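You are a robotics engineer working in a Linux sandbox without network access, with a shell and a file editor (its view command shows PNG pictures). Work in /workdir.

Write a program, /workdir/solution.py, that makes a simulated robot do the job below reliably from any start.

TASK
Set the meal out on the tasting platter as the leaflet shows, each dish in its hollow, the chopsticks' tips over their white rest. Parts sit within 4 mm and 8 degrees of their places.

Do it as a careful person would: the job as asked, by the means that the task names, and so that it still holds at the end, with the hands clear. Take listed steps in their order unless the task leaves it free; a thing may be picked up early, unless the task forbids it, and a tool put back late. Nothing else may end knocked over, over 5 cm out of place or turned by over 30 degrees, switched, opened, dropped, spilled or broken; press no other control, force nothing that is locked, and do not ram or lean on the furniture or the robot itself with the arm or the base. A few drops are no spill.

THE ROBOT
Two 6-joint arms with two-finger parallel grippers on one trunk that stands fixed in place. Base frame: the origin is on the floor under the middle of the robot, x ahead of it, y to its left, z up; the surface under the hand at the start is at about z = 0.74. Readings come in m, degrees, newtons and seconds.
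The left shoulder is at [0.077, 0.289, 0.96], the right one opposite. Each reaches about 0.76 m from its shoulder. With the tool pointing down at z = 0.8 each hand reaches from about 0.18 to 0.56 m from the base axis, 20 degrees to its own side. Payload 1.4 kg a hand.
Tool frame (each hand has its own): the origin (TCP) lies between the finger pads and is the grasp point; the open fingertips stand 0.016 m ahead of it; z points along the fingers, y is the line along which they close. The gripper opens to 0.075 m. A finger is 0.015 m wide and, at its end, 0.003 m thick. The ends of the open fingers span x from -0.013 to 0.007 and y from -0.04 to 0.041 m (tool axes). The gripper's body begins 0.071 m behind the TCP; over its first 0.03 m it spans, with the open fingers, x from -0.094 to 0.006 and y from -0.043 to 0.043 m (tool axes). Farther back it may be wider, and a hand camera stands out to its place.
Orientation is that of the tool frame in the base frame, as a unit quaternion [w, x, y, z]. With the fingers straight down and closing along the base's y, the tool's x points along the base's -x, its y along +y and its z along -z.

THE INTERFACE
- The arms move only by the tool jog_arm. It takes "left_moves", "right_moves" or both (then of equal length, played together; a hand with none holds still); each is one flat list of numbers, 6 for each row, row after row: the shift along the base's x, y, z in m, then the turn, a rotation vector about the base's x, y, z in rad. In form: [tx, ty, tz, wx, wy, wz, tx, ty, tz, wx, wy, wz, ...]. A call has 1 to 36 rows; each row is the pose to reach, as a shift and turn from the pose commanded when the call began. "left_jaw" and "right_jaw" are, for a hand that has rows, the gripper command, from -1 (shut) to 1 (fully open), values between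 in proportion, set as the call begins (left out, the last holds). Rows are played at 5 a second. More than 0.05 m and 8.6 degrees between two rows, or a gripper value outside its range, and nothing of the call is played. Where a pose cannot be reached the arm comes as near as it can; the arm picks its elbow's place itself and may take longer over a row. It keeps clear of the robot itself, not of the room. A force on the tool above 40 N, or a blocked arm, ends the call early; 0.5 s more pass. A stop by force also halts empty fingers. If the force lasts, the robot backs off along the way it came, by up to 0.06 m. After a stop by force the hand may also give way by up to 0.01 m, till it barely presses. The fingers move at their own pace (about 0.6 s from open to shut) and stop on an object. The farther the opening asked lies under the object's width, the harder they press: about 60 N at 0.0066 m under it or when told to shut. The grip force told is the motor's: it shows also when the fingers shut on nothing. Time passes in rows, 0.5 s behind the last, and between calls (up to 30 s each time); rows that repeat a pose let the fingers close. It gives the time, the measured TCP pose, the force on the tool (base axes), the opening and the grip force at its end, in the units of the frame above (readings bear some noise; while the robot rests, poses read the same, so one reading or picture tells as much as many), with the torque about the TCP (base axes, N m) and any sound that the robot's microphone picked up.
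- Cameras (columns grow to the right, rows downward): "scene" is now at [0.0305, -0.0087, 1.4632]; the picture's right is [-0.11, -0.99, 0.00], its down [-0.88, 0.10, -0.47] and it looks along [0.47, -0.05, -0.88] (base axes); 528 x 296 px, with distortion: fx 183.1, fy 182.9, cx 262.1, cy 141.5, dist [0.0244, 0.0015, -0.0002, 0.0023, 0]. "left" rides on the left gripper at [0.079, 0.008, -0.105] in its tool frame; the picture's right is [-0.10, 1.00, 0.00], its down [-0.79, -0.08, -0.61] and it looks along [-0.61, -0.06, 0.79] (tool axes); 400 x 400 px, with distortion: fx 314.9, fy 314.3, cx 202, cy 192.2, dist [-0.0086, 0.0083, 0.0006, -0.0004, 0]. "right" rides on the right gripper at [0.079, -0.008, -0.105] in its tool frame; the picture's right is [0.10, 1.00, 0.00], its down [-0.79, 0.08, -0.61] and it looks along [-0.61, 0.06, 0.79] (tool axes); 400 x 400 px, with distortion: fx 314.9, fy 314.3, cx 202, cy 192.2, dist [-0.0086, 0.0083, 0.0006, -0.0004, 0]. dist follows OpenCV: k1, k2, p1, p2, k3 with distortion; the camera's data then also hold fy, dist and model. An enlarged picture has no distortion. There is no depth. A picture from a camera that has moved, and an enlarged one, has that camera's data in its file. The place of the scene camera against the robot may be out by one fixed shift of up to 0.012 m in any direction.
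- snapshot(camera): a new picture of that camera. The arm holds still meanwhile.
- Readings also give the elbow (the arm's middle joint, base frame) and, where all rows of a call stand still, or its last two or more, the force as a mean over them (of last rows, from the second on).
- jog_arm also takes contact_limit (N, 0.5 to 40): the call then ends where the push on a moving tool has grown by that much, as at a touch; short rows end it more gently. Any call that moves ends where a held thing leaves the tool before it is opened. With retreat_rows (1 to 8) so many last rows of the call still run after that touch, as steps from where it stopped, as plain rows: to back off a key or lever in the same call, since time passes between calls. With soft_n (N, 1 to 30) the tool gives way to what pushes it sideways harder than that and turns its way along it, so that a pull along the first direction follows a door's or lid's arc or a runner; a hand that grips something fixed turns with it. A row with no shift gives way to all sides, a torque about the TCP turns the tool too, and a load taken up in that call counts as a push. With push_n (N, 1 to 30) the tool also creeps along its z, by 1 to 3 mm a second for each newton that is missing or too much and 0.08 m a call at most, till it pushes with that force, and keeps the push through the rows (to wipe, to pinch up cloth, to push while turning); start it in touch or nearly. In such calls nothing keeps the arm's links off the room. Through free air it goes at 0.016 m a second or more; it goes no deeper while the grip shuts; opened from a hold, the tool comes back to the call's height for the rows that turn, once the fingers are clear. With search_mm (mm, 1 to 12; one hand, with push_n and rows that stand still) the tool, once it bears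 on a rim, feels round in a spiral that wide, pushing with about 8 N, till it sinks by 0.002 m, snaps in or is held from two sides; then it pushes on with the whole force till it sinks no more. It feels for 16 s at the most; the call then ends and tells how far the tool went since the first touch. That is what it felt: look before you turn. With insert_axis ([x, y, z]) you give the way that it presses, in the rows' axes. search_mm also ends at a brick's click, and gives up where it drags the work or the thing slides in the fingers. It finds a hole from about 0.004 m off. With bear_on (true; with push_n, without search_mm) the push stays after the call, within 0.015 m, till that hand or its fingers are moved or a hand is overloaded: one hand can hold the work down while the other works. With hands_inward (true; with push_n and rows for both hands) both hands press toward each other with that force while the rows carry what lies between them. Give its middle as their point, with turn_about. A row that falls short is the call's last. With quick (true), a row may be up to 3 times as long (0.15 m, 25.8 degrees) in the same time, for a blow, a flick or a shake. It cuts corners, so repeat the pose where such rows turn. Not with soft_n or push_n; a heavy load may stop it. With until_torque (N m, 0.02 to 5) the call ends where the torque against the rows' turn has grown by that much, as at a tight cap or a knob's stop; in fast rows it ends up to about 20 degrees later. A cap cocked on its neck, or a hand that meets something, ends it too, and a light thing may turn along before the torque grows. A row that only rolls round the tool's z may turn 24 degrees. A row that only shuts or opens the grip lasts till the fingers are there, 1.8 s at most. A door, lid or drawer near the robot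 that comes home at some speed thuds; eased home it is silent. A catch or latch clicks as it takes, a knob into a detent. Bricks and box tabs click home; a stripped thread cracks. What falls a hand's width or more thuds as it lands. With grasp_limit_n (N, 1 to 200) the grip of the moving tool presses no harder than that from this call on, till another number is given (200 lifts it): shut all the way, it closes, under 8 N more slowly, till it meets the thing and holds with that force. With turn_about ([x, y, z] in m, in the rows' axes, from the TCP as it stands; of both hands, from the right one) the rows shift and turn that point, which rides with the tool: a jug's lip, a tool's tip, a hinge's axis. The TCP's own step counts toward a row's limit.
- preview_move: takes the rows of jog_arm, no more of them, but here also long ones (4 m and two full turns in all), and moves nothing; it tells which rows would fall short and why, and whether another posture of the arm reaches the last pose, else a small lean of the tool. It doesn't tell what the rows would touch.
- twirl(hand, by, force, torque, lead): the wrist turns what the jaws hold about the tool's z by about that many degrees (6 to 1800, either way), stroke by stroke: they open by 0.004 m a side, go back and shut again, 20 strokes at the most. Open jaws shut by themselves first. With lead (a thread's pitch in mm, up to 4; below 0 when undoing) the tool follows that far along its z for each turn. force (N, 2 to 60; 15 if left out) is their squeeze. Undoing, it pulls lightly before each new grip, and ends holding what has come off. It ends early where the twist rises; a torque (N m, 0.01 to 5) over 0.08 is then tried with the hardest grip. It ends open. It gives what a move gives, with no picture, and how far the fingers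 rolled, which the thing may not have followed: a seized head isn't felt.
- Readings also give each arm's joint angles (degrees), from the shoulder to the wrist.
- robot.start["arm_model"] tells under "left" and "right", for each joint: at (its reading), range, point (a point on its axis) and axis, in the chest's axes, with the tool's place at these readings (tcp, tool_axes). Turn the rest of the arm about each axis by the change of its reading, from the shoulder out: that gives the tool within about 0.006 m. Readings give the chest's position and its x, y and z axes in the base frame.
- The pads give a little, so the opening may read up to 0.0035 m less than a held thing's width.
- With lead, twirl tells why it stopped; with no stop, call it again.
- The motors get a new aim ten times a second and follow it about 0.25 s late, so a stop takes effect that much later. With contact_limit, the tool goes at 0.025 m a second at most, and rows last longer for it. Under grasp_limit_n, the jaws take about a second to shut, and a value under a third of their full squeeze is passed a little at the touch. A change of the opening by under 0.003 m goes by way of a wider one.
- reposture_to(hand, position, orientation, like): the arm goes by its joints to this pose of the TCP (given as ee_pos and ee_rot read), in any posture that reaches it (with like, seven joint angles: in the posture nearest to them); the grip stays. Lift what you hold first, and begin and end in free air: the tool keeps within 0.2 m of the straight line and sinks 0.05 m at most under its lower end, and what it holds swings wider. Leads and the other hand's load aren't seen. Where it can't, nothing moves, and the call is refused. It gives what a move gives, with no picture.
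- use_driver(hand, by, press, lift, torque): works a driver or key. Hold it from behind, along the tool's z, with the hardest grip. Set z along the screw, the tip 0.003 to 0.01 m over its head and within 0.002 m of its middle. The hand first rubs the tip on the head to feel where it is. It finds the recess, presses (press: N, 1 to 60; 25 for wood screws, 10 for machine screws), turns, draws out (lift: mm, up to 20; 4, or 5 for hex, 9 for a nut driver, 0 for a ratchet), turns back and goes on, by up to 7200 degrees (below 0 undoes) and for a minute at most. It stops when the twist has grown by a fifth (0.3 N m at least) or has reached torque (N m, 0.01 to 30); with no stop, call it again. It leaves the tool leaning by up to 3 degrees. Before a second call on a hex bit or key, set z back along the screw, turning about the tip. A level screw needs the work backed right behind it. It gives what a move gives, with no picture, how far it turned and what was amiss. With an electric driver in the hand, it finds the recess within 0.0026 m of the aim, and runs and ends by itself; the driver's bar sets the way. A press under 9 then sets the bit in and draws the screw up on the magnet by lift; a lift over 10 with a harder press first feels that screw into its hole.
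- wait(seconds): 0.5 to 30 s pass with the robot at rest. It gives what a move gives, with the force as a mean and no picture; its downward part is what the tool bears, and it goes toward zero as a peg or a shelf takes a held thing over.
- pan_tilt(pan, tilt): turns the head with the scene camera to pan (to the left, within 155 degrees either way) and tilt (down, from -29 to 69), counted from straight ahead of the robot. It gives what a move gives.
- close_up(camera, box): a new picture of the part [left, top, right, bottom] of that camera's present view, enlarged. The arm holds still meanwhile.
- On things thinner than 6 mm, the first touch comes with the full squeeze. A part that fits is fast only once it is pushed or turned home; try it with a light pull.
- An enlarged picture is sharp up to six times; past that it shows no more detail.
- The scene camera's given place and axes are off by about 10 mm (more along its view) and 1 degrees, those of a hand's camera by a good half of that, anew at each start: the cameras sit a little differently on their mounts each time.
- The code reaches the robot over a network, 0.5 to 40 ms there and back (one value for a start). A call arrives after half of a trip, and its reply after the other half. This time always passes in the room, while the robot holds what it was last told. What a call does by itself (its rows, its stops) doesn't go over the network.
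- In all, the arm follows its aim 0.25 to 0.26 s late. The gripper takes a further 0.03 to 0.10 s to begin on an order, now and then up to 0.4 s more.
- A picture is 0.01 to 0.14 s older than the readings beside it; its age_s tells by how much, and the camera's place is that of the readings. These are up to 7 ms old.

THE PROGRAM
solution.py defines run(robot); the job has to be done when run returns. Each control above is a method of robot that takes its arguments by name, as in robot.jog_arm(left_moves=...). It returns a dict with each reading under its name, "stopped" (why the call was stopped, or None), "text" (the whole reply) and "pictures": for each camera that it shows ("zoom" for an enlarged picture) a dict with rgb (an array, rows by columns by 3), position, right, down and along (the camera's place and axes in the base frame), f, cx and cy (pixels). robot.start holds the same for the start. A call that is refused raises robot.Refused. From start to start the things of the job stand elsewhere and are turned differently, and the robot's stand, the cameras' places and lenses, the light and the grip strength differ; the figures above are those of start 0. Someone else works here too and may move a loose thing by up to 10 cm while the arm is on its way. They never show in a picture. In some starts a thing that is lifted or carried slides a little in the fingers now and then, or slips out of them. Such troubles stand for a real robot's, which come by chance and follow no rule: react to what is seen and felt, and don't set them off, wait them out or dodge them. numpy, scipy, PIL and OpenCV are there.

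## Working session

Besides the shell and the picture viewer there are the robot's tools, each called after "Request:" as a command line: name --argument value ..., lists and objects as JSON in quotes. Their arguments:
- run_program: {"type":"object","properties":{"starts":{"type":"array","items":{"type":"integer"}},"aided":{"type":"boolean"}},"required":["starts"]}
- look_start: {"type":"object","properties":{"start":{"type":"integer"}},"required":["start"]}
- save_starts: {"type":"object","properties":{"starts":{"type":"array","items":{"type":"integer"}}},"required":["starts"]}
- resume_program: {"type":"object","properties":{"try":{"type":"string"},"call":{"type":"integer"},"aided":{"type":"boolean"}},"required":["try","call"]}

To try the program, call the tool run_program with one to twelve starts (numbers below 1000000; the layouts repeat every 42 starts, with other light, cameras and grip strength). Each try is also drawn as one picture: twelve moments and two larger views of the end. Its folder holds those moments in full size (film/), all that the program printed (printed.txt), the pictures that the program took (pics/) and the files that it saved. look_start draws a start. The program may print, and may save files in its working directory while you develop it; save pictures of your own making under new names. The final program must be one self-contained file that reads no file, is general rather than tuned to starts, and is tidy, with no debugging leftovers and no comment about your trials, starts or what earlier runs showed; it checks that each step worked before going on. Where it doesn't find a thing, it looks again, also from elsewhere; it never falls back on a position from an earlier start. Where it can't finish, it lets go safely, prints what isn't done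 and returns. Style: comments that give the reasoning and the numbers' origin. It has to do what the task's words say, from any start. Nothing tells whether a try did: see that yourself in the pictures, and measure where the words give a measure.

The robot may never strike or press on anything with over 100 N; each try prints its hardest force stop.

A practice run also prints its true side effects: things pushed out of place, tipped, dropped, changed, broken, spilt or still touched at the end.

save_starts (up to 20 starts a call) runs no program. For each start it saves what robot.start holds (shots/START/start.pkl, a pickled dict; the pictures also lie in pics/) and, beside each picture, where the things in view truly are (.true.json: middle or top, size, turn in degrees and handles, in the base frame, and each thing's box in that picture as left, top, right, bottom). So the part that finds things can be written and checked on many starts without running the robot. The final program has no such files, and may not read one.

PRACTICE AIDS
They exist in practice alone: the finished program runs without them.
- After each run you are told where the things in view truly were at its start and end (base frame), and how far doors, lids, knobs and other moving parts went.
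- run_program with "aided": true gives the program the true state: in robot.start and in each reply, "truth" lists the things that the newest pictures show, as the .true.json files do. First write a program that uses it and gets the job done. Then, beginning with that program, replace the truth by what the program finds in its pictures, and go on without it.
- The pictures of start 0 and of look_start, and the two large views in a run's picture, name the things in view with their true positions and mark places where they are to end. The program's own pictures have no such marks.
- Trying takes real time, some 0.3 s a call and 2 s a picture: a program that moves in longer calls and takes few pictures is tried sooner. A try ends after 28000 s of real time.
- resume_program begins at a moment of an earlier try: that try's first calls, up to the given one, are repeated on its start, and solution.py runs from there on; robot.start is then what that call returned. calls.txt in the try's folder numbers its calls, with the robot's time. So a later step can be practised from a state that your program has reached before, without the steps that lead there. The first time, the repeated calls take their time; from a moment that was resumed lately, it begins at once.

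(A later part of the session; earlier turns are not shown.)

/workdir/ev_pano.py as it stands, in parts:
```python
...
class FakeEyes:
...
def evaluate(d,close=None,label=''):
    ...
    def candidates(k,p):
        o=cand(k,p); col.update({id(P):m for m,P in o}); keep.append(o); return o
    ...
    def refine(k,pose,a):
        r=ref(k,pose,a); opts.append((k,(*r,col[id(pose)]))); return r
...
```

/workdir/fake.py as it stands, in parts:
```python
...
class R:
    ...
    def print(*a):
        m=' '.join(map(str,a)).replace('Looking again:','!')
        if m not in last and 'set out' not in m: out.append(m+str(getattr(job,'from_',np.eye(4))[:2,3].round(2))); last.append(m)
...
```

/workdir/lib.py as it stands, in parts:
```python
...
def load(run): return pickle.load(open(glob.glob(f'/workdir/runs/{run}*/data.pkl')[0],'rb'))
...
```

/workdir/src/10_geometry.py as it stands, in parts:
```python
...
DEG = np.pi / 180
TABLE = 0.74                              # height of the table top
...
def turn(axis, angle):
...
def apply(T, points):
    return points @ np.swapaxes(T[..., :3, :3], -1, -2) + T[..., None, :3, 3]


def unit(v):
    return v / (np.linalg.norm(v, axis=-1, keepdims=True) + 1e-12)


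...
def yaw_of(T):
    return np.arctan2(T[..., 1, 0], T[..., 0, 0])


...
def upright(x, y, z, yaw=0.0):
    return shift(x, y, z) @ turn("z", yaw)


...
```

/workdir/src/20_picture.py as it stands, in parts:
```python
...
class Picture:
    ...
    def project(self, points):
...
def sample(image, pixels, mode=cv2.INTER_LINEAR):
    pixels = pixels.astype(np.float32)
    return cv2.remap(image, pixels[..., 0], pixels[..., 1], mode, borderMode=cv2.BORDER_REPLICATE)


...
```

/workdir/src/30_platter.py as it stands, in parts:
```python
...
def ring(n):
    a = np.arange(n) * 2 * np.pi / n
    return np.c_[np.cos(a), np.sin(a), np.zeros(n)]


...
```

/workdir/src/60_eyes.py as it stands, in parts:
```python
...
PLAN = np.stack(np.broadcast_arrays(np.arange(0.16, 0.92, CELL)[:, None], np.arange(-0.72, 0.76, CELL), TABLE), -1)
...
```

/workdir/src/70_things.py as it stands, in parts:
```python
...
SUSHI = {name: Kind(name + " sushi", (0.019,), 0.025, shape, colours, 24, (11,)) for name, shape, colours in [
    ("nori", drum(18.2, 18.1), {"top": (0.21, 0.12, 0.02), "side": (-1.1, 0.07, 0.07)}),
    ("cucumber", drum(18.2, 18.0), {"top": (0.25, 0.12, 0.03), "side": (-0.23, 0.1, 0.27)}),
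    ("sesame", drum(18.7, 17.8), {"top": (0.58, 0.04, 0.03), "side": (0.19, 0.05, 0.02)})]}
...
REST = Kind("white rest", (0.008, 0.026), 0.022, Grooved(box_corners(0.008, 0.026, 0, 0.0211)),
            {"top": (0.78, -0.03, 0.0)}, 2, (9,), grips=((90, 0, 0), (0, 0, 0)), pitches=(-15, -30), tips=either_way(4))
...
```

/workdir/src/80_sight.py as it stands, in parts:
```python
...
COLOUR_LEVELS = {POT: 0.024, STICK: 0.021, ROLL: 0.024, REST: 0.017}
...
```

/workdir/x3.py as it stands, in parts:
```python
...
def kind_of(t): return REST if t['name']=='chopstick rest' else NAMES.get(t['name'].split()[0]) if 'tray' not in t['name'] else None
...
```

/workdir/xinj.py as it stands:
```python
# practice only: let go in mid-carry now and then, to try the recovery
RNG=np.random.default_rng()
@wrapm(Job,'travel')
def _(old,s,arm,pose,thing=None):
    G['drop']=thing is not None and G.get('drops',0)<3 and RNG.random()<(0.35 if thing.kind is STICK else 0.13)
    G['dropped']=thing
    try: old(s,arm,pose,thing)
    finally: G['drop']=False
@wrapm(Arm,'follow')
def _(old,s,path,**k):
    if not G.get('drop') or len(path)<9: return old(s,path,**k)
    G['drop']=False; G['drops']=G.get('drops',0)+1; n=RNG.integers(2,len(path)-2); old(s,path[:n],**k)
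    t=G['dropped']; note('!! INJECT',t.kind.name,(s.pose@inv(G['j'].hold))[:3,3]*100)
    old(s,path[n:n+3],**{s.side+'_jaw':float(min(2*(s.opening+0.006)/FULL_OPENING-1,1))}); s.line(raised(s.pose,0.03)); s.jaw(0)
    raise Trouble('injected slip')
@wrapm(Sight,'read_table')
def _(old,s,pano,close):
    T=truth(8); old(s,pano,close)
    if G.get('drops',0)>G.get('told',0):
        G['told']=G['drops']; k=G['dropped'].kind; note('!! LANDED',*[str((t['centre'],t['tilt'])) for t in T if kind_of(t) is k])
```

Request:
run_program --starts '[11,12,13,14,16,17,18,19]' --aided true

```text
start 11: the program ran to its end; ended at 1962 s after 935 calls; force stops 0; side effects: none; picture: runs/020_start11/film.png
truly, at the start (base frame, m): tasting platter middle [0.476, 0.066, 0.76], turned -90.0 degrees; nori sushi piece middle [0.677, 0.316, 0.752], turned -156.0 degrees; cucumber sushi piece middle [0.444, 0.517, 0.752], turned -121.0 degrees; sesame sushi piece middle [0.541, 0.503, 0.752], turned 83.0 degrees; sesame sushi piece middle [0.308, 0.243, 0.752], turned -122.0 degrees; cucumber sushi piece middle [0.528, 0.382, 0.756], turned -28.0 degrees; lasagne square middle [0.44, -0.414, 0.758], turned -175.0 degrees; mint summer roll middle [0.478, -0.212, 0.762], turned 33.0 degrees; small cookie sandwich middle [0.366, -0.282, 0.761], turned -153.0 degrees; chopstick rest middle [0.255, -0.21, 0.751], turned -35.0 degrees; red chopstick middle [0.276, 0.026, 0.761], turned -90.0 degrees; red chopstick middle [0.3, 0.026, 0.761], turned -90.0 degrees; chopstick holder middle [0.288, 0.011, 0.751], turned -90.0 degrees; sushi tray middle [0.45, 0.36, 0.745], turned -90.0 degrees; takeaway tray middle [0.446, -0.271, 0.745], turned -90.0 degrees
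truly, at the end (base frame, m): tasting platter middle [0.476, 0.066, 0.76], turned -90.0 degrees; nori sushi piece middle [0.455, 0.2, 0.771], turned -172.0 degrees; cucumber sushi piece middle [0.454, 0.147, 0.771], turned 164.0 degrees; sesame sushi piece middle [0.454, 0.092, 0.771], turned 128.0 degrees; sesame sushi piece middle [0.308, 0.243, 0.752], turned -122.0 degrees; nori sushi piece middle [0.455, -0.016, 0.771], turned -155.0 degrees; cucumber sushi piece middle [0.455, -0.071, 0.771], turned -88.0 degrees; lasagne square middle [0.54, 0.191, 0.777], turned -91.0 degrees; peanut sauce pot middle [0.544, 0.113, 0.774], turned -109.0 degrees; mint summer roll middle [0.543, 0.031, 0.777], turned 90.0 degrees; small cookie sandwich middle [0.543, -0.066, 0.776], turned -123.0 degrees; chopstick rest middle [0.255, -0.21, 0.751], turned -35.0 degrees; red chopstick middle [0.379, 0.063, 0.775], turned -90.0 degrees; red chopstick middle [0.401, 0.064, 0.775], turned -90.0 degrees; sushi tray middle [0.45, 0.36, 0.745], turned -90.0 degrees
Not done: sesame sushi, white rest, chopstick

start 12: the program ran to its end; ended at 982 s after 516 calls; force stops 0; side effects: none; picture: runs/020_start12/film.png
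truly, at the start (base frame, m): tasting platter middle [0.489, 0.117, 0.76], turned -90.0 degrees; nori sushi piece middle [0.426, 0.449, 0.756], turned 135.0 degrees; sesame sushi piece middle [0.484, 0.354, 0.756], turned -150.0 degrees; sesame sushi piece middle [0.609, 0.376, 0.752], turned -160.0 degrees; nori sushi piece middle [0.456, 0.558, 0.752], turned -88.0 degrees; cucumber sushi piece middle [0.297, 0.377, 0.752], turned 25.0 degrees; lasagne square middle [0.442, -0.235, 0.762], turned -91.0 degrees; peanut sauce pot middle [0.465, -0.141, 0.76], turned -146.0 degrees; mint summer roll middle [0.577, -0.157, 0.762], turned -91.0 degrees; small cookie sandwich middle [0.279, -0.18, 0.757], turned -69.0 degrees; chopstick rest middle [0.239, 0.017, 0.751], turned 7.0 degrees; red chopstick middle [0.31, 0.075, 0.761], turned -91.0 degrees; red chopstick middle [0.334, 0.074, 0.761], turned -91.0 degrees; chopstick holder middle [0.322, 0.059, 0.751], turned -91.0 degrees; takeaway tray middle [0.5, -0.192, 0.745], turned -94.0 degrees; sushi tray middle [0.45, 0.41, 0.745], turned -90.0 degrees
truly, at the end (base frame, m): tasting platter middle [0.489, 0.117, 0.76], turned -90.0 degrees; nori sushi piece middle [0.468, 0.035, 0.771], turned 120.0 degrees; cucumber sushi piece middle [0.468, -0.019, 0.771], turned -6.0 degrees; sesame sushi piece middle [0.468, 0.144, 0.771], turned 150.0 degrees; sesame sushi piece middle [0.468, 0.089, 0.771], turned 140.0 degrees; nori sushi piece middle [0.468, 0.252, 0.771], turned -119.0 degrees; cucumber sushi piece middle [0.468, 0.197, 0.771], turned -35.0 degrees; lasagne square middle [0.553, 0.242, 0.777], turned -1.0 degrees; peanut sauce pot middle [0.555, 0.166, 0.774], turned -115.0 degrees; mint summer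 roll middle [0.555, 0.081, 0.777], turned -90.0 degrees; small cookie sandwich middle [0.554, -0.017, 0.776], turned -115.0 degrees; chopstick rest middle [0.403, 0.158, 0.77], turned -90.0 degrees; red chopstick middle [0.391, 0.117, 0.78], turned -90.0 degrees; red chopstick middle [0.416, 0.116, 0.78], turned -90.0 degrees; sushi tray middle [0.45, 0.41, 0.745], turned -90.0 degrees
Not done: white rest

start 13: the program ran to its end; ended at 571 s after 302 calls; force stops 0; side effects: none; picture: runs/020_start13/film.png
truly, at the start (base frame, m): tasting platter middle [0.549, 0.021, 0.76], turned -88.0 degrees; nori sushi piece middle [0.605, 0.445, 0.752], turned -161.0 degrees; cucumber sushi piece middle [0.307, 0.409, 0.752], turned -63.0 degrees; sesame sushi piece middle [0.328, 0.228, 0.752], turned 88.0 degrees; sesame sushi piece middle [0.463, 0.442, 0.752], turned 79.0 degrees; nori sushi piece middle [0.415, 0.31, 0.756], turned -169.0 degrees; cucumber sushi piece middle [0.653, 0.303, 0.752], turned -15.0 degrees; lasagne square middle [0.435, -0.387, 0.762], turned -72.0 degrees; peanut sauce pot middle [0.708, -0.228, 0.756], turned 90.0 degrees; mint summer roll middle [0.511, -0.461, 0.76], turned -79.0 degrees; small cookie sandwich middle [0.462, -0.285, 0.761], turned 149.0 degrees; chopstick rest middle [0.388, -0.136, 0.751], turned -10.0 degrees; red chopstick middle [0.306, 0.086, 0.761], turned -95.0 degrees; red chopstick middle [0.329, 0.084, 0.761], turned -95.0 degrees; chopstick holder middle [0.316, 0.07, 0.751], turned -95.0 degrees; sushi tray middle [0.5, 0.31, 0.745], turned -90.0 degrees
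truly, at the end (base frame, m): tasting platter middle [0.549, 0.021, 0.76], turned -88.0 degrees; nori sushi piece middle [0.519, -0.001, 0.78], turned 132.0 degrees; cucumber sushi piece middle [0.307, 0.409, 0.752], turned -63.0 degrees; sesame sushi piece middle [0.328, 0.228, 0.752], turned 88.0 degrees; sesame sushi piece middle [0.463, 0.442, 0.752], turned 79.0 degrees; nori sushi piece middle [0.52, 0.155, 0.771], turned -137.0 degrees; cucumber sushi piece middle [0.653, 0.303, 0.752], turned -15.0 degrees; lasagne square middle [0.61, 0.148, 0.777], turned 1.0 degrees; peanut sauce pot middle [0.615, 0.07, 0.774], turned 124.0 degrees; mint summer roll middle [0.617, -0.012, 0.777], turned 93.0 degrees; small cookie sandwich middle [0.622, -0.109, 0.776], turned 167.0 degrees; chopstick rest middle [0.388, -0.136, 0.751], turned -10.0 degrees; red chopstick middle [0.306, 0.086, 0.761], turned -95.0 degrees; red chopstick middle [0.329, 0.084, 0.761], turned -95.0 degrees; sushi tray middle [0.5, 0.31, 0.745], turned -90.0 degrees
               ~^^^^^^^^^^^^^^
  File "solution.py", line 1982, in _
    G['told']=G['drops']; k=G['dropped'].kind; note('!! LANDED',*[str((t['centre'],t['tilt'])) for t in T if kind_of(t) is k])
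                            ^^^^^^^^^^^^^^^^^
AttributeError: 'NoneType' object has no attribute 'kind'

start 14: the program ran to its end; ended at 596 s after 321 calls; force stops 4, the hardest at 40 N; side effects: none; picture: runs/020_start14/film.png
truly, at the start (base frame, m): tasting platter middle [0.503, -0.035, 0.76], turned -90.0 degrees; nori sushi piece middle [0.54, 0.23, 0.756], turned 135.0 degrees; cucumber sushi piece middle [0.292, 0.136, 0.752], turned -57.0 degrees; sesame sushi piece middle [0.664, 0.214, 0.752], turned 123.0 degrees; sesame sushi piece middle [0.395, 0.262, 0.756], turned 172.0 degrees; nori sushi piece middle [0.445, 0.401, 0.752], turned 99.0 degrees; cucumber sushi piece middle [0.302, 0.223, 0.752], turned 24.0 degrees; lasagne square middle [0.37, -0.405, 0.762], turned 93.0 degrees; peanut sauce pot middle [0.471, -0.42, 0.76], turned 137.0 degrees; mint summer roll middle [0.503, -0.342, 0.762], turned -10.0 degrees; small cookie sandwich middle [0.392, -0.322, 0.761], turned -100.0 degrees; chopstick rest middle [0.301, -0.19, 0.751], turned 24.0 degrees; red chopstick middle [0.319, -0.011, 0.761], turned -94.0 degrees; red chopstick middle [0.343, -0.013, 0.761], turned -94.0 degrees; chopstick holder middle [0.33, -0.027, 0.751], turned -94.0 degrees; sushi tray middle [0.45, 0.26, 0.745], turned -90.0 degrees
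truly, at the end (base frame, m): tasting platter middle [0.503, -0.035, 0.76], turned -90.0 degrees; nori sushi piece middle [0.48, -0.114, 0.771], turned 104.0 degrees; cucumber sushi piece middle [0.446, -0.053, 0.776], turned -27.0 degrees; sesame sushi piece middle [0.664, 0.214, 0.752], turned 123.0 degrees; sesame sushi piece middle [0.395, 0.262, 0.756], turned 172.0 degrees; nori sushi piece middle [0.48, 0.101, 0.771], turned 53.0 degrees; cucumber sushi piece middle [0.302, 0.223, 0.752], turned 24.0 degrees; lasagne square middle [0.568, 0.09, 0.777], turned 179.0 degrees; peanut sauce pot middle [0.57, 0.013, 0.774], turned -179.0 degrees; mint summer roll middle [0.57, -0.071, 0.777], turned -90.0 degrees; small cookie sandwich middle [0.569, -0.168, 0.776], turned -84.0 degrees; chopstick rest middle [0.301, -0.19, 0.751], turned 24.0 degrees; red chopstick middle [0.319, -0.011, 0.761], turned -94.0 degrees; red chopstick middle [0.343, -0.013, 0.761], turned -94.0 degrees; sushi tray middle [0.45, 0.26, 0.745], turned -90.0 degrees; takeaway tray middle [0.448, -0.378, 0.745], turned -100.0 degrees
               ~^^^^^^^^^^^^^^
  File "solution.py", line 1982, in _
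    G['told']=G['drops']; k=G['dropped'].kind; note('!! LANDED',*[str((t['centre'],t['tilt'])) for t in T if kind_of(t) is k])
                            ^^^^^^^^^^^^^^^^^
AttributeError: 'NoneType' object has no attribute 'kind'

start 16: the program ran to its end; ended at 362 s after 194 calls; force stops 0; side effects: none; picture: runs/020_start16/film.png
truly, at the start (base frame, m): tasting platter middle [0.41, 0.0, 0.76], turned -90.0 degrees; nori sushi piece middle [0.571, 0.247, 0.752], turned 27.0 degrees; cucumber sushi piece middle [0.385, 0.273, 0.756], turned -98.0 degrees; sesame sushi piece middle [0.562, 0.451, 0.752], turned 78.0 degrees; sesame sushi piece middle [0.232, 0.251, 0.752], turned 79.0 degrees; nori sushi piece middle [0.265, 0.365, 0.752], turned -5.0 degrees; cucumber sushi piece middle [0.379, 0.445, 0.752], turned -81.0 degrees; lasagne square middle [0.328, -0.349, 0.762], turned 46.0 degrees; mint summer roll middle [0.557, -0.305, 0.758], turned -101.0 degrees; small cookie sandwich middle [0.22, -0.391, 0.757], turned -77.0 degrees; chopstick rest middle [0.219, -0.221, 0.751], turned -112.0 degrees; red chopstick middle [0.205, 0.045, 0.761], turned -87.0 degrees; red chopstick middle [0.229, 0.046, 0.761], turned -87.0 degrees; sushi tray middle [0.4, 0.31, 0.745], turned -90.0 degrees; chopstick holder middle [0.217, 0.03, 0.751], turned -87.0 degrees; takeaway tray middle [0.4, -0.325, 0.745], turned -90.0 degrees
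truly, at the end (base frame, m): tasting platter middle [0.41, 0.0, 0.76], turned -90.0 degrees; nori sushi piece middle [0.571, 0.247, 0.752], turned 27.0 degrees; cucumber sushi piece middle [0.385, 0.273, 0.756], turned -98.0 degrees; sesame sushi piece middle [0.562, 0.451, 0.752], turned 78.0 degrees; sesame sushi piece middle [0.232, 0.251, 0.752], turned 79.0 degrees; nori sushi piece middle [0.265, 0.365, 0.752], turned -5.0 degrees; cucumber sushi piece middle [0.379, 0.445, 0.752], turned -81.0 degrees; lasagne square middle [0.476, 0.123, 0.777], turned 90.0 degrees; peanut sauce pot middle [0.477, 0.05, 0.774], turned 92.0 degrees; mint summer roll middle [0.475, -0.036, 0.777], turned 91.0 degrees; small cookie sandwich middle [0.257, -0.386, 0.757], turned -79.0 degrees; chopstick rest middle [0.219, -0.221, 0.751], turned -112.0 degrees; red chopstick middle [0.205, 0.045, 0.761], turned -87.0 degrees; red chopstick middle [0.229, 0.046, 0.761], turned -87.0 degrees; sushi tray middle [0.4, 0.31, 0.745], turned -90.0 degrees; takeaway tray middle [0.4, -0.325, 0.745], turned -90.0 degrees
               ~^^^^^^^^^^^^^^
  File "solution.py", line 1982, in _
    G['told']=G['drops']; k=G['dropped'].kind; note('!! LANDED',*[str((t['centre'],t['tilt'])) for t in T if kind_of(t) is k])
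                            ^^^^^^^^^^^^^^^^^
AttributeError: 'NoneType' object has no attribute 'kind'

start 17: the program ran to its end; ended at 213 s after 114 calls; force stops 0; side effects: none; picture: runs/020_start17/film.png
truly, at the start (base frame, m): tasting platter middle [0.5, -0.052, 0.76], turned -89.0 degrees; nori sushi piece middle [0.613, 0.344, 0.752], turned 58.0 degrees; cucumber sushi piece middle [0.289, 0.115, 0.752], turned 175.0 degrees; sesame sushi piece middle [0.288, 0.267, 0.752], turned -93.0 degrees; sesame sushi piece middle [0.589, 0.181, 0.752], turned 133.0 degrees; nori sushi piece middle [0.359, 0.384, 0.752], turned -122.0 degrees; cucumber sushi piece middle [0.46, 0.212, 0.756], turned -170.0 degrees; lasagne square middle [0.495, -0.421, 0.762], turned -6.0 degrees; peanut sauce pot middle [0.29, -0.53, 0.756], turned -49.0 degrees; mint summer roll middle [0.718, -0.317, 0.758], turned 56.0 degrees; small cookie sandwich middle [0.289, -0.341, 0.757], turned -101.0 degrees; chopstick rest middle [0.262, -0.187, 0.751], turned -4.0 degrees; red chopstick middle [0.284, -0.029, 0.761], turned -81.0 degrees; red chopstick middle [0.307, -0.025, 0.761], turned -81.0 degrees; chopstick holder middle [0.298, -0.042, 0.751], turned -81.0 degrees; sushi tray middle [0.45, 0.26, 0.745], turned -90.0 degrees
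truly, at the end (base frame, m): tasting platter middle [0.5, -0.052, 0.76], turned -89.0 degrees; nori sushi piece middle [0.613, 0.344, 0.752], turned 58.0 degrees; cucumber sushi piece middle [0.289, 0.115, 0.752], turned 175.0 degrees; sesame sushi piece middle [0.288, 0.267, 0.752], turned -93.0 degrees; sesame sushi piece middle [0.589, 0.181, 0.752], turned 133.0 degrees; nori sushi piece middle [0.359, 0.384, 0.752], turned -122.0 degrees; cucumber sushi piece middle [0.46, 0.212, 0.756], turned -170.0 degrees; lasagne square middle [0.584, -0.078, 0.781], turned -3.0 degrees; peanut sauce pot middle [0.567, -0.003, 0.774], turned 41.0 degrees; mint summer roll middle [0.718, -0.317, 0.758], turned 56.0 degrees; small cookie sandwich middle [0.289, -0.341, 0.757], turned -101.0 degrees; chopstick rest middle [0.262, -0.187, 0.751], turned -4.0 degrees; red chopstick middle [0.284, -0.029, 0.761], turned -81.0 degrees; red chopstick middle [0.307, -0.025, 0.761], turned -81.0 degrees; sushi tray middle [0.45, 0.26, 0.745], turned -90.0 degrees; takeaway tray middle [0.45, -0.375, 0.745], turned -90.0 degrees
               ~^^^^^^^^^^^^^^
  File "solution.py", line 1982, in _
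    G['told']=G['drops']; k=G['dropped'].kind; note('!! LANDED',*[str((t['centre'],t['tilt'])) for t in T if kind_of(t) is k])
                            ^^^^^^^^^^^^^^^^^
AttributeError: 'NoneType' object has no attribute 'kind'

start 18: the program ran to its end; ended at 845 s after 448 calls; force stops 0; side effects: none; picture: runs/020_start18/film.png
truly, at the start (base frame, m): tasting platter middle [0.446, 0.059, 0.76], turned -91.0 degrees; nori sushi piece middle [0.451, 0.307, 0.756], turned -30.0 degrees; cucumber sushi piece middle [0.222, 0.373, 0.752], turned -14.0 degrees; sesame sushi piece middle [0.336, 0.358, 0.756], turned -54.0 degrees; nori sushi piece middle [0.29, 0.491, 0.752], turned -84.0 degrees; cucumber sushi piece middle [0.613, 0.387, 0.752], turned -101.0 degrees; lasagne square middle [0.436, -0.45, 0.758], turned 121.0 degrees; peanut sauce pot middle [0.326, -0.448, 0.756], turned -178.0 degrees; mint summer roll middle [0.388, -0.27, 0.762], turned -127.0 degrees; chopstick rest middle [0.249, -0.115, 0.751], turned -39.0 degrees; red chopstick middle [0.213, 0.114, 0.761], turned -104.0 degrees; red chopstick middle [0.236, 0.108, 0.761], turned -104.0 degrees; sushi tray middle [0.4, 0.36, 0.745], turned -90.0 degrees; chopstick holder middle [0.221, 0.096, 0.751], turned -104.0 degrees; takeaway tray middle [0.388, -0.262, 0.745], turned -95.0 degrees; leaflet middle [0.724, 0.131, 0.873], turned -91.0 degrees
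truly, at the end (base frame, m): tasting platter middle [0.446, 0.059, 0.76], turned -91.0 degrees; nori sushi piece middle [0.427, 0.194, 0.771], turned -47.0 degrees; cucumber sushi piece middle [0.427, 0.141, 0.771], turned -90.0 degrees; sesame sushi piece middle [0.425, 0.087, 0.771], turned -115.0 degrees; sesame sushi piece middle [0.425, 0.032, 0.771], turned -65.0 degrees; nori sushi piece middle [0.422, -0.022, 0.771], turned -176.0 degrees; cucumber sushi piece middle [0.421, -0.077, 0.771], turned -164.0 degrees; lasagne square middle [0.514, 0.182, 0.777], turned -92.0 degrees; peanut sauce pot middle [0.514, 0.105, 0.774], turned -90.0 degrees; mint summer roll middle [0.511, 0.022, 0.777], turned -91.0 degrees; small cookie sandwich middle [0.511, -0.075, 0.776], turned -133.0 degrees; chopstick rest middle [0.36, 0.101, 0.77], turned -91.0 degrees; red chopstick middle [0.25, 0.089, 0.743], turned -103.0 degrees; red chopstick middle [0.349, 0.06, 0.78], turned -91.0 degrees; sushi tray middle [0.4, 0.36, 0.745], turned -90.0 degrees; takeaway tray middle [0.388, -0.262, 0.745], turned -95.0 degrees
               ~^^^^^^^^^^^^^^
  File "solution.py", line 1982, in _
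    G['told']=G['drops']; k=G['dropped'].kind; note('!! LANDED',*[str((t['centre'],t['tilt'])) for t in T if kind_of(t) is k])
                            ^^^^^^^^^^^^^^^^^
AttributeError: 'NoneType' object has no attribute 'kind'

start 19: the program ran to its end; ended at 908 s after 471 calls; force stops 0; side effects: none; picture: runs/020_start19/film.png
truly, at the start (base frame, m): tasting platter middle [0.44, 0.101, 0.76], turned -92.0 degrees; nori sushi piece middle [0.31, 0.563, 0.752], turned 176.0 degrees; sesame sushi piece middle [0.317, 0.352, 0.756], turned 51.0 degrees; sesame sushi piece middle [0.215, 0.316, 0.752], turned 35.0 degrees; nori sushi piece middle [0.425, 0.446, 0.756], turned 68.0 degrees; cucumber sushi piece middle [0.351, 0.446, 0.756], turned -59.0 degrees; lasagne square middle [0.254, -0.277, 0.762], turned -89.0 degrees; peanut sauce pot middle [0.386, -0.245, 0.76], turned -43.0 degrees; mint summer roll middle [0.54, -0.286, 0.758], turned -94.0 degrees; small cookie sandwich middle [0.295, -0.171, 0.761], turned 73.0 degrees; chopstick rest middle [0.233, -0.031, 0.751], turned 177.0 degrees; red chopstick middle [0.244, 0.12, 0.761], turned -95.0 degrees; red chopstick middle [0.268, 0.118, 0.761], turned -95.0 degrees; chopstick holder middle [0.255, 0.104, 0.751], turned -95.0 degrees; takeaway tray middle [0.311, -0.232, 0.745], turned -92.0 degrees; sushi tray middle [0.4, 0.41, 0.745], turned -90.0 degrees
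truly, at the end (base frame, m): tasting platter middle [0.44, 0.101, 0.76], turned -92.0 degrees; nori sushi piece middle [0.415, 0.02, 0.771], turned 54.0 degrees; cucumber sushi piece middle [0.414, -0.034, 0.771], turned 156.0 degrees; sesame sushi piece middle [0.419, 0.129, 0.771], turned 3.0 degrees; sesame sushi piece middle [0.417, 0.073, 0.771], turned 18.0 degrees; nori sushi piece middle [0.421, 0.237, 0.771], turned 36.0 degrees; cucumber sushi piece middle [0.42, 0.182, 0.771], turned -106.0 degrees; lasagne square middle [0.51, 0.223, 0.777], turned -3.0 degrees; peanut sauce pot middle [0.507, 0.147, 0.774], turned 5.0 degrees; mint summer roll middle [0.506, 0.063, 0.777], turned -92.0 degrees; small cookie sandwich middle [0.501, -0.035, 0.776], turned -34.0 degrees; chopstick rest middle [0.355, 0.143, 0.77], turned 88.0 degrees; red chopstick middle [0.366, 0.104, 0.78], turned -92.0 degrees; red chopstick middle [0.342, 0.104, 0.78], turned -92.0 degrees; sushi tray middle [0.4, 0.41, 0.745], turned -90.0 degrees; takeaway tray middle [0.311, -0.232, 0.745], turned -92.0 degrees
The meal is set out.
```

```bash
cd /workdir; sed -i "s/    G\['dropped'\]=thing/    G['dropped']=thing or G.get('dropped')/" xinj.py; OMP_NUM_THREADS=1 python3 sc.py 020 | grep -v -E "Traceback|Attribute" | cut -c1-140 | awk '{k=$0; sub(/^ *[0-9]+ /,"",k); if(k!=p) print; p=k}' | head -90
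```

```text
020_start11 FAIL white 343.7 sesam 53.0 chops 5.6 turn 55 tilt 5 | moves 32 relay 1 round 36 astray 0
      59 survey white  [63.4 447.3 0.0] 0 MISSING nori sushi sesame sushi sauce pot
      122 survey white  [63.4 447.5 0.0] 0 MISSING sesame sushi
      186 survey lasagn [2.0 0.2 -2.1] 0 white  [63.5 447.6 0.0] 0 MISSING sesame sushi
      249 survey white  [63.3 447.5 0.0] 0 MISSING sesame sushi
      310 survey white  [63.4 447.5 0.0] 0 MISSING sesame sushi
      338 survey white  [63.3 447.5 0.0] 0 MISSING sesame sushi
      395 survey white  [63.2 447.4 0.0] 0 MISSING sesame sushi
      422 survey white  [63.3 447.4 0.0] 0 MISSING sesame sushi
      cucumber 422   => seen [1.3 -1.5 0.0] 0d true [1.1 -2.6 -0.5] tilt 0
      449 survey white  [63.2 447.4 -0.0] 0 MISSING sesame sushi
      453 !! Looking again: the white rest is not where it was
      462 survey MISSING sesame sushi white rest
      489 survey chopst [-2.6 2.0 5.0] 5 white  [63.2 447.3 0.0] 0 MISSING sesame sushi
      chopstick 489   => seen [-3.1 0.7 -0.0] 2d true [-0.5 -1.3 -5.0] tilt 5
      495 !! Looking again: the white rest is not where it was
      504 survey cucumb [0.1 -2.2 0.5] 0 chopst [-2.6 2.0 5.0] 5 MISSING sesame sushi white rest
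      529 survey chopst [-2.5 1.3 5.0] 5 white  [63.1 447.6 0.0] 0 MISSING sesame sushi
      chopstick 529   => seen [-4.0 -1.0 -0.0] 3d true [-1.5 -2.3 -5.0] tilt 5
      533 !! Looking again: the white rest is not where it was
      542 survey chopst [-2.5 1.3 5.0] 5 white  [63.2 448.0 0.0] 0 MISSING sesame sushi
      548 !! Looking again: the white rest is not where it was
      557 survey chopst [-2.5 1.3 5.0] 5 MISSING sesame sushi white rest
      582 survey chopst [-2.9 0.3 5.0] 5 MISSING sesame sushi white rest
      chopstick 582   => seen [-4.4 -3.0 -0.0] 2d true [-1.5 -3.3 -5.0] tilt 5
      608 survey chopst [-3.1 -0.5 5.0] 5 MISSING sesame sushi white rest
      chopstick 608   => seen [-4.6 -1.8 -0.0] 3d true [-1.5 -1.3 -5.0] tilt 5
      636 survey chopst [-2.6 0.1 5.0] 5 white  [63.2 447.5 0.0] 0 MISSING sesame sushi
      chopstick 636   => seen [-4.1 -2.3 -0.0] 3d true [-1.5 -2.3 -5.0] tilt 5
      640 !! Looking again: the white rest is not where it was
      649 survey chopst [-2.6 0.1 5.0] 5 MISSING sesame sushi white rest
      677 survey chopst [-3.0 0.3 5.0] 5 MISSING sesame sushi white rest
      chopstick 677   => seen [-4.5 -3.0 -0.0] 2d true [-1.5 -3.3 -5.0] tilt 5
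      705 survey chopst [-3.5 2.2 5.0] 5 MISSING sesame sushi white rest
      chopstick 705   => seen [-3.0 -1.2 -0.0] 2d true [0.5 -3.3 -5.0] tilt 5
      732 survey chopst [-3.5 1.6 5.0] 5 chopst [-3.5 2.2 5.0] 5 MISSING sesame sushi white rest
      chopstick 732   => seen [-4.0 1.4 -0.0] 2d true [-0.5 -0.3 -5.0] tilt 5
      757 survey chopst [-3.8 1.5 5.0] 5 chopst [-3.5 2.1 5.0] 5 MISSING sesame sushi white rest
      chopstick 757   => seen [-4.3 0.2 -0.0] 3d true [-0.5 -1.2 -5.0] tilt 5
      782 survey chopst [-3.6 0.1 5.0] 5 chopst [-3.5 2.1 5.0] 5 MISSING sesame sushi white rest
      chopstick 782   => seen [-4.1 -2.1 -0.0] 3d true [-0.5 -2.2 -5.0] tilt 5
      807 survey chopst [-3.6 0.1 5.0] 5 chopst [-3.5 2.2 5.0] 5 white  [63.1 447.5 0.0] 0 MISSING sesame sushi
      chopstick 807   => seen [-5.1 -2.1 -0.0] 3d true [-1.5 -2.2 -5.0] tilt 5
      811 !! Looking again: the white rest is not where it was
      820 survey chopst [-3.6 0.1 5.0] 5 chopst [-3.4 2.2 5.0] 5 MISSING sesame sushi white rest
      846 survey chopst [-3.6 -0.5 5.0] 5 chopst [-3.5 2.2 5.0] 5 MISSING sesame sushi white rest
      chopstick 846   => seen [-4.1 -2.7 -0.0] 3d true [-0.5 -2.2 -5.0] tilt 5
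      871 survey chopst [-3.3 -0.4 5.0] 5 chopst [-3.5 2.1 5.0] 5 white  [63.2 447.3 0.0] 0 MISSING sesame sushi
      chopstick 871   => seen [-4.8 -1.6 -0.0] 3d true [-1.5 -1.2 -5.0] tilt 5
      875 !! Looking again: the white rest is not where it was
      884 survey chopst [-3.3 -0.3 5.0] 5 chopst [-3.5 2.2 5.0] 5 MISSING sesame sushi white rest
      909 survey cucumb [0.1 -2.1 0.5] 0 chopst [-3.0 -0.1 5.0] 5 chopst [-3.5 2.1 5.0] 5 MISSING sesame sushi white rest
      chopstick 909   => seen [-4.5 -2.4 -0.0] 3d true [-1.5 -2.2 -5.0] tilt 5
      935 survey chopst [-3.2 -0.5 5.0] 5 chopst [-3.5 2.1 5.0] 5 MISSING sesame sushi white rest
      chopstick 935   => seen [-4.7 -2.7 -0.0] 3d true [-1.5 -2.2 -5.0] tilt 5
      935 !! Not done: sesame sushi, white rest, chopstick
020_start12 OK   cooki 1.9 lasag 1.8 cucum 1.6 turn 1 tilt 0 | moves 21 relay 1 round 0 astray 0
      460 !! Looking again: the white rest is out of reach
      516 !! Not done: white rest
020_start13 FAIL cucum 434.6 sesam 309.4 sesam 269.1 turn 78 tilt 72 | moves 8 relay 2 round 0 astray 0
      summer 212   => seen [3.9 -1.6 -0.0] 2d true [3.4 -1.9 0.0] tilt 0
      287 !! INJECT nori sushi [53.7 -0.2 79.7]
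      293 !! Looking again: injected slip
      302 survey MISSING nori sushi
          G['told']=G['drops']; k=G['dropped'].kind; note('!! LANDED',*[str((t['centre'],t['tilt'])) for t in T if kind_of(t) is k])
020_start14 FAIL sesam 331.5 sesam 284.0 white 227.6 turn 66 tilt 0 | moves 9 relay 0 round 0 astray 1
      180 !! Looking again: the right arm was stopped: stopped in row 6 (right hand): the force on the tool passed its limit at 40 N (th
      195 !! Looking again: the right arm was stopped: stopped in row 1 (right hand): the force on the tool passed its limit at 40 N (th
      308 !! INJECT cucumber sushi [44.0 -5.3 79.5]
      312 !! Looking again: injected slip
          G['told']=G['drops']; k=G['dropped'].kind; note('!! LANDED',*[str((t['centre'],t['tilt'])) for t in T if kind_of(t) is k])
      CALL 176 stopped in row 19 (right hand): the force on the tool passed its limit at 40 N (the readings are from after the stop); th
      CALL 177 stopped in row 5 (right hand): the force on the tool passed its limit at 40 N (the readings are from after the stop); the
      CALL 178 stopped in row 2 (right hand): the force on the tool changed by as much as was asked; the commanded pose now lies on the 
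      CALL 180 stopped in row 6 (right hand): the force on the tool passed its limit at 40 N (the readings are from after the stop); the
      CALL 195 stopped in row 1 (right hand): the force on the tool passed its limit at 40 N (the readings are from after the stop); the
020_start16 FAIL cucum 407.8 nori  375.7 cooki 335.4 turn 22 tilt 0 | moves 4 relay 1 round 0 astray 0
      179 !! INJECT cookie [25.4 -38.6 77.1]
      185 !! Looking again: injected slip
          G['told']=G['drops']; k=G['dropped'].kind; note('!! LANDED',*[str((t['centre'],t['tilt'])) for t in T if kind_of(t) is k])
020_start17 FAIL nori  495.7 cucum 357.3 cooki 319.9 turn 85 tilt 9 | moves 2 relay 1 round 0 astray 0
      99 !! INJECT lasagne [59.8 -8.8 80.7]
      105 !! Looking again: injected slip
          G['told']=G['drops']; k=G['dropped'].kind; note('!! LANDED',*[str((t['centre'],t['tilt'])) for t in T if kind_of(t) is k])
020_start18 FAIL chops 23.5 cucum 2.1 cooki 1.6 turn 1 tilt 0 | moves 14 relay 1 round 0 astray 0
      435 !! INJECT chopstick [26.0 8.5 81.1]
      439 !! Looking again: injected slip
          G['told']=G['drops']; k=G['dropped'].kind; note('!! LANDED',*[str((t['centre'],t['tilt'])) for t in T if kind_of(t) is k])
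020_start19 OK   sesam 1.9 cooki 1.7 nori  1.7 turn 1 tilt 0 | moves 16 relay 0 round 0 astray 0
      339 !! Looking again: the sesame sushi is not where it was
```

```bash
cd /workdir; cat > t.py <<'EOF'
from ev_pano import *
D=load('020_start11'); P=[d for d in D if d['tag']=='pano']; d=P[3]
s,p,E,false=evaluate(d)
im=np.uint8(np.clip(p.raw*1.5,0,255)); print(im.shape)
T=upright(0.308,0.243,0.74); T[:2,3]+=d['platter'][:2,3]-(0.476,0.066)
k=SUSHI['sesame']; s.world.things=[]
for m,pose in s.candidates(k,p): print('ses',round(float(m),2),pose[:3,3],round(s.refine(k,pose,p)[0],2))
for m,pose in s.candidates(REST,p): print('rest',round(float(m),2),pose[:3,3],round(s.refine(REST,pose,p)[0],2))
for X in (T,):
    print('top',sample(p.smooth,p.project(apply(X,np.array([[(0,0,.023),(0.01,0,.023),(-.01,0,.023),(0,.01,.023),(0,-.01,.023)]])))),'side',sample(p.smooth,p.project(apply(X,np.array([[(-.014,-.012,.011),(-.018,0,.011),(0,-.018,.011)]])))))
cv2.imwrite('my/a.png',cv2.resize(im[::,:,::-1],None,fx=1,fy=1))
EOF
OMP_NUM_THREADS=1 python3 t.py
```

```text
 12.2s nori sushi at [0.677, 0.316, 0.752] tilt 0: e [99. 99. 99.] 0 ; cucumber sushi at [0.444, 0.517, 0.752] tilt 0: e [11. -3.  0.] 0 0.98/0.42 0.98/0.24 0.38/0.18; sesame sushi at [0.541, 0.503, 0.752] tilt 0: e [99. 99. 99.] 0 0.39/0.70 0.33/0.45 0.29/0.39 0.23/0.31; sesame sushi at [0.308, 0.243, 0.752] tilt 0: e [99. 99. 99.] 0 0.39/0.70 0.33/0.45 0.29/0.39 0.23/0.31; nori sushi at [0.67, 0.418, 0.752] tilt 0: e [99. 99. 99.] 0 ; cucumber sushi at [0.528, 0.382, 0.756] tilt 0: e [10. -2.  0.] 0 0.98/0.42 0.98/0.24 0.38/0.18; summer roll at [0.477, -0.212, 0.762] tilt 0: e [10. -0. -0.] -1 0.44/0.41 1.00/0.36 0.44/0.33; cookie at [0.366, -0.282, 0.761] tilt 0: e [ 9. -0.  0.] 0 0.90/0.63 0.21/0.26 0.29/0.22; white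 rest at [0.255, -0.21, 0.751] tilt 0: e [99. 99. 99.] 0 0.33/0.35 0.55/0.32 0.38/0.32; chopstick at [0.276, 0.026, 0.761] tilt 0: e [10.  1. -0.] -0 0.96/0.68 0.94/0.52 0.27/0.31 0.28/0.28; chopstick at [0.3, 0.026, 0.761] tilt 0: e [10.  1. -0.] -0 0.96/0.68 0.94/0.52 0.27/0.31 0.28/0.28
(492, 1317, 3)
ses 0.7 [0.54 0.11 0.76] 0.39
ses 0.45 [0.57 0.11 0.76] 0.33
ses 0.39 [ 0.21 -0.63  0.74] 0.29
ses 0.31 [ 0.28 -0.61  0.74] 0.23
rest 0.52 [ 0.44 -0.42  0.74] 0.78
rest 0.49 [ 0.46 -0.4   0.74] 0.88
rest 0.47 [ 0.48 -0.42  0.74] 0.75
top [[[ 0.61  0.03  0.06]
  [ 0.73  0.05 -0.  ]
  [ 0.67 -0.02  0.02]
  [ 0.65 -0.01  0.03]
  [ 0.68 -0.01 -0.01]]] side [[[ 0.29 -0.02  0.01]
  [ 0.29 -0.03  0.01]
  [ 0.23 -0.01  0.01]]]
```

View /workdir/my/a.png

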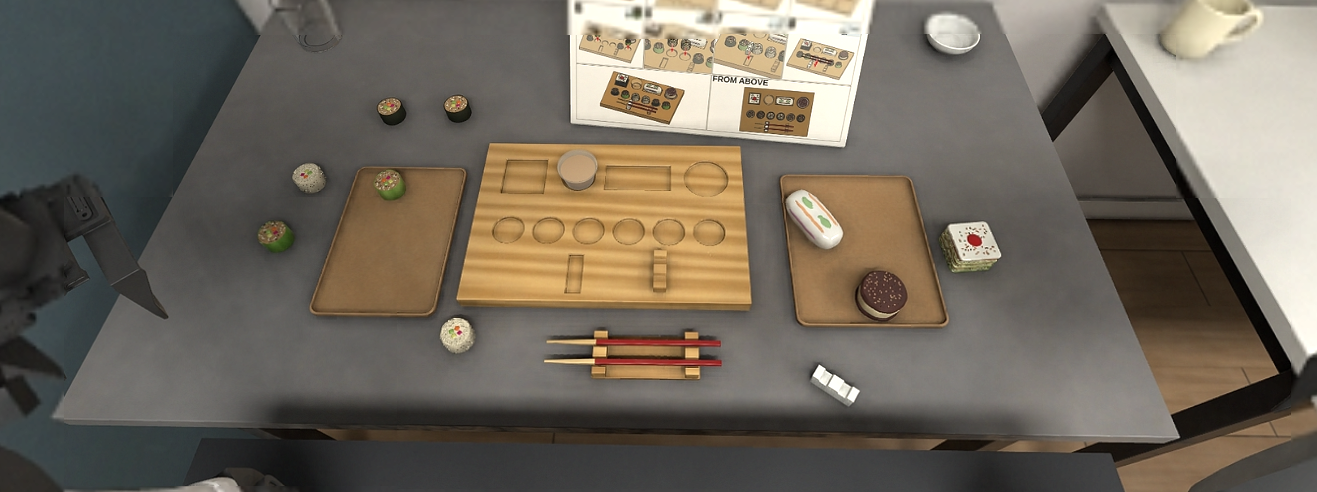

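```bash
cd /workdir; cat > t.py <<'EOF'
from ev_pano import *
import io,contextlib
D=load('020_start11'); P=[d for d in D if d['tag']=='pano']; d=P[3]
with contextlib.redirect_stdout(io.StringIO()): s,p,E,false=evaluate(d)
print('gains',d['gains'],'area y',PLAN[s.area][:,1].min(),PLAN[s.area][:,1].max(),'x',PLAN[s.area][:,0].min(),'leaflet',s.leaflet[:2,3],yaw_of(s.leaflet)/DEG)
S=np.r_[d['platter'][:2,3]-(0.476,0.066),0]
for t in d['truth']:
    k=kind_of(t)
    if k and 'sushi' in k.name or k is REST:
        g=np.array(t['centre'])+S; g[2]-=k.height/2; tw=unit((p.eye-g)*(1,1,0))*0.018
        top=g+(0,0,COLOUR_LEVELS.get(k,k.height-.002))+0.008*ring(8)*(k is not REST); side=np.array([g+(0,0,.0115)+tw@T[:3,:3] for T in turn('z',np.array([-40,0,40])*DEG)])
        print(k.name,t['centre'],'top',sample(p.smooth,p.project(top[None]))[0].mean(0),'side',sample(p.smooth,p.project(side[None]))[0].mean(0),'hidden',sample(p.hidden,p.project(top[None])).max())
for y in (.5,.3,0,-.3,-.55): print(y,sample(p.smooth,p.project(np.array([[(x,y,TABLE) for x in (.22,.28,.6,.72)]])))[0].ravel())
EOF
OMP_NUM_THREADS=1 python3 t.py
```

```text
gains [0.86 0.97 1.17] area y -0.6399999999999999 0.6360000000000012 x 0.20800000000000005 leaflet [ 0.65 -0.07] -6.0
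nori sushi [0.677, 0.316, 0.752] top [0.51 0.1  0.  ] side [-0.56  0.    0.09] hidden 0
cucumber sushi [0.444, 0.517, 0.752] top [ 0.21  0.11 -0.01] side [-0.33  0.08  0.41] hidden 0
sesame sushi [0.541, 0.503, 0.752] top [0.46 0.01 0.03] side [ 0.16 -0.01  0.02] hidden 0
sesame sushi [0.308, 0.243, 0.752] top [0.62 0.02 0.01] side [ 0.3  -0.02  0.01] hidden 0
nori sushi [0.67, 0.418, 0.752] top [ 0.45  0.09 -0.  ] side [-0.59 -0.    0.09] hidden 0
cucumber sushi [0.528, 0.382, 0.756] top [0.32 0.1  0.01] side [-0.03  0.09  0.29] hidden 0
white rest [0.255, -0.21, 0.751] top [ 0.8  -0.08 -0.01] side [ 0.07 -0.07 -0.01] hidden 0
0.5 [ 0.47 -0.08 -0.02  0.09 -0.08 -0.02 -0.09 -0.07 -0.02  0.06 -0.07 -0.02]
0.3 [-0.08 -0.05 -0.01  0.09 -0.07 -0.02  0.07 -0.06 -0.02  0.1  -0.06 -0.02]
0 [-0.01 -0.05 -0.02  0.48  0.13  0.03  0.33  0.15  0.04  0.17  0.13  0.02]
-0.3 [-0.01 -0.05 -0.01  0.3  -0.07 -0.02  0.21 -0.07 -0.02  0.8  -0.06 -0.01]
-0.55 [ 0.8  -0.08 -0.02  0.34 -0.08 -0.02  0.22 -0.06 -0.02  0.8  -0.07 -0.02]
```

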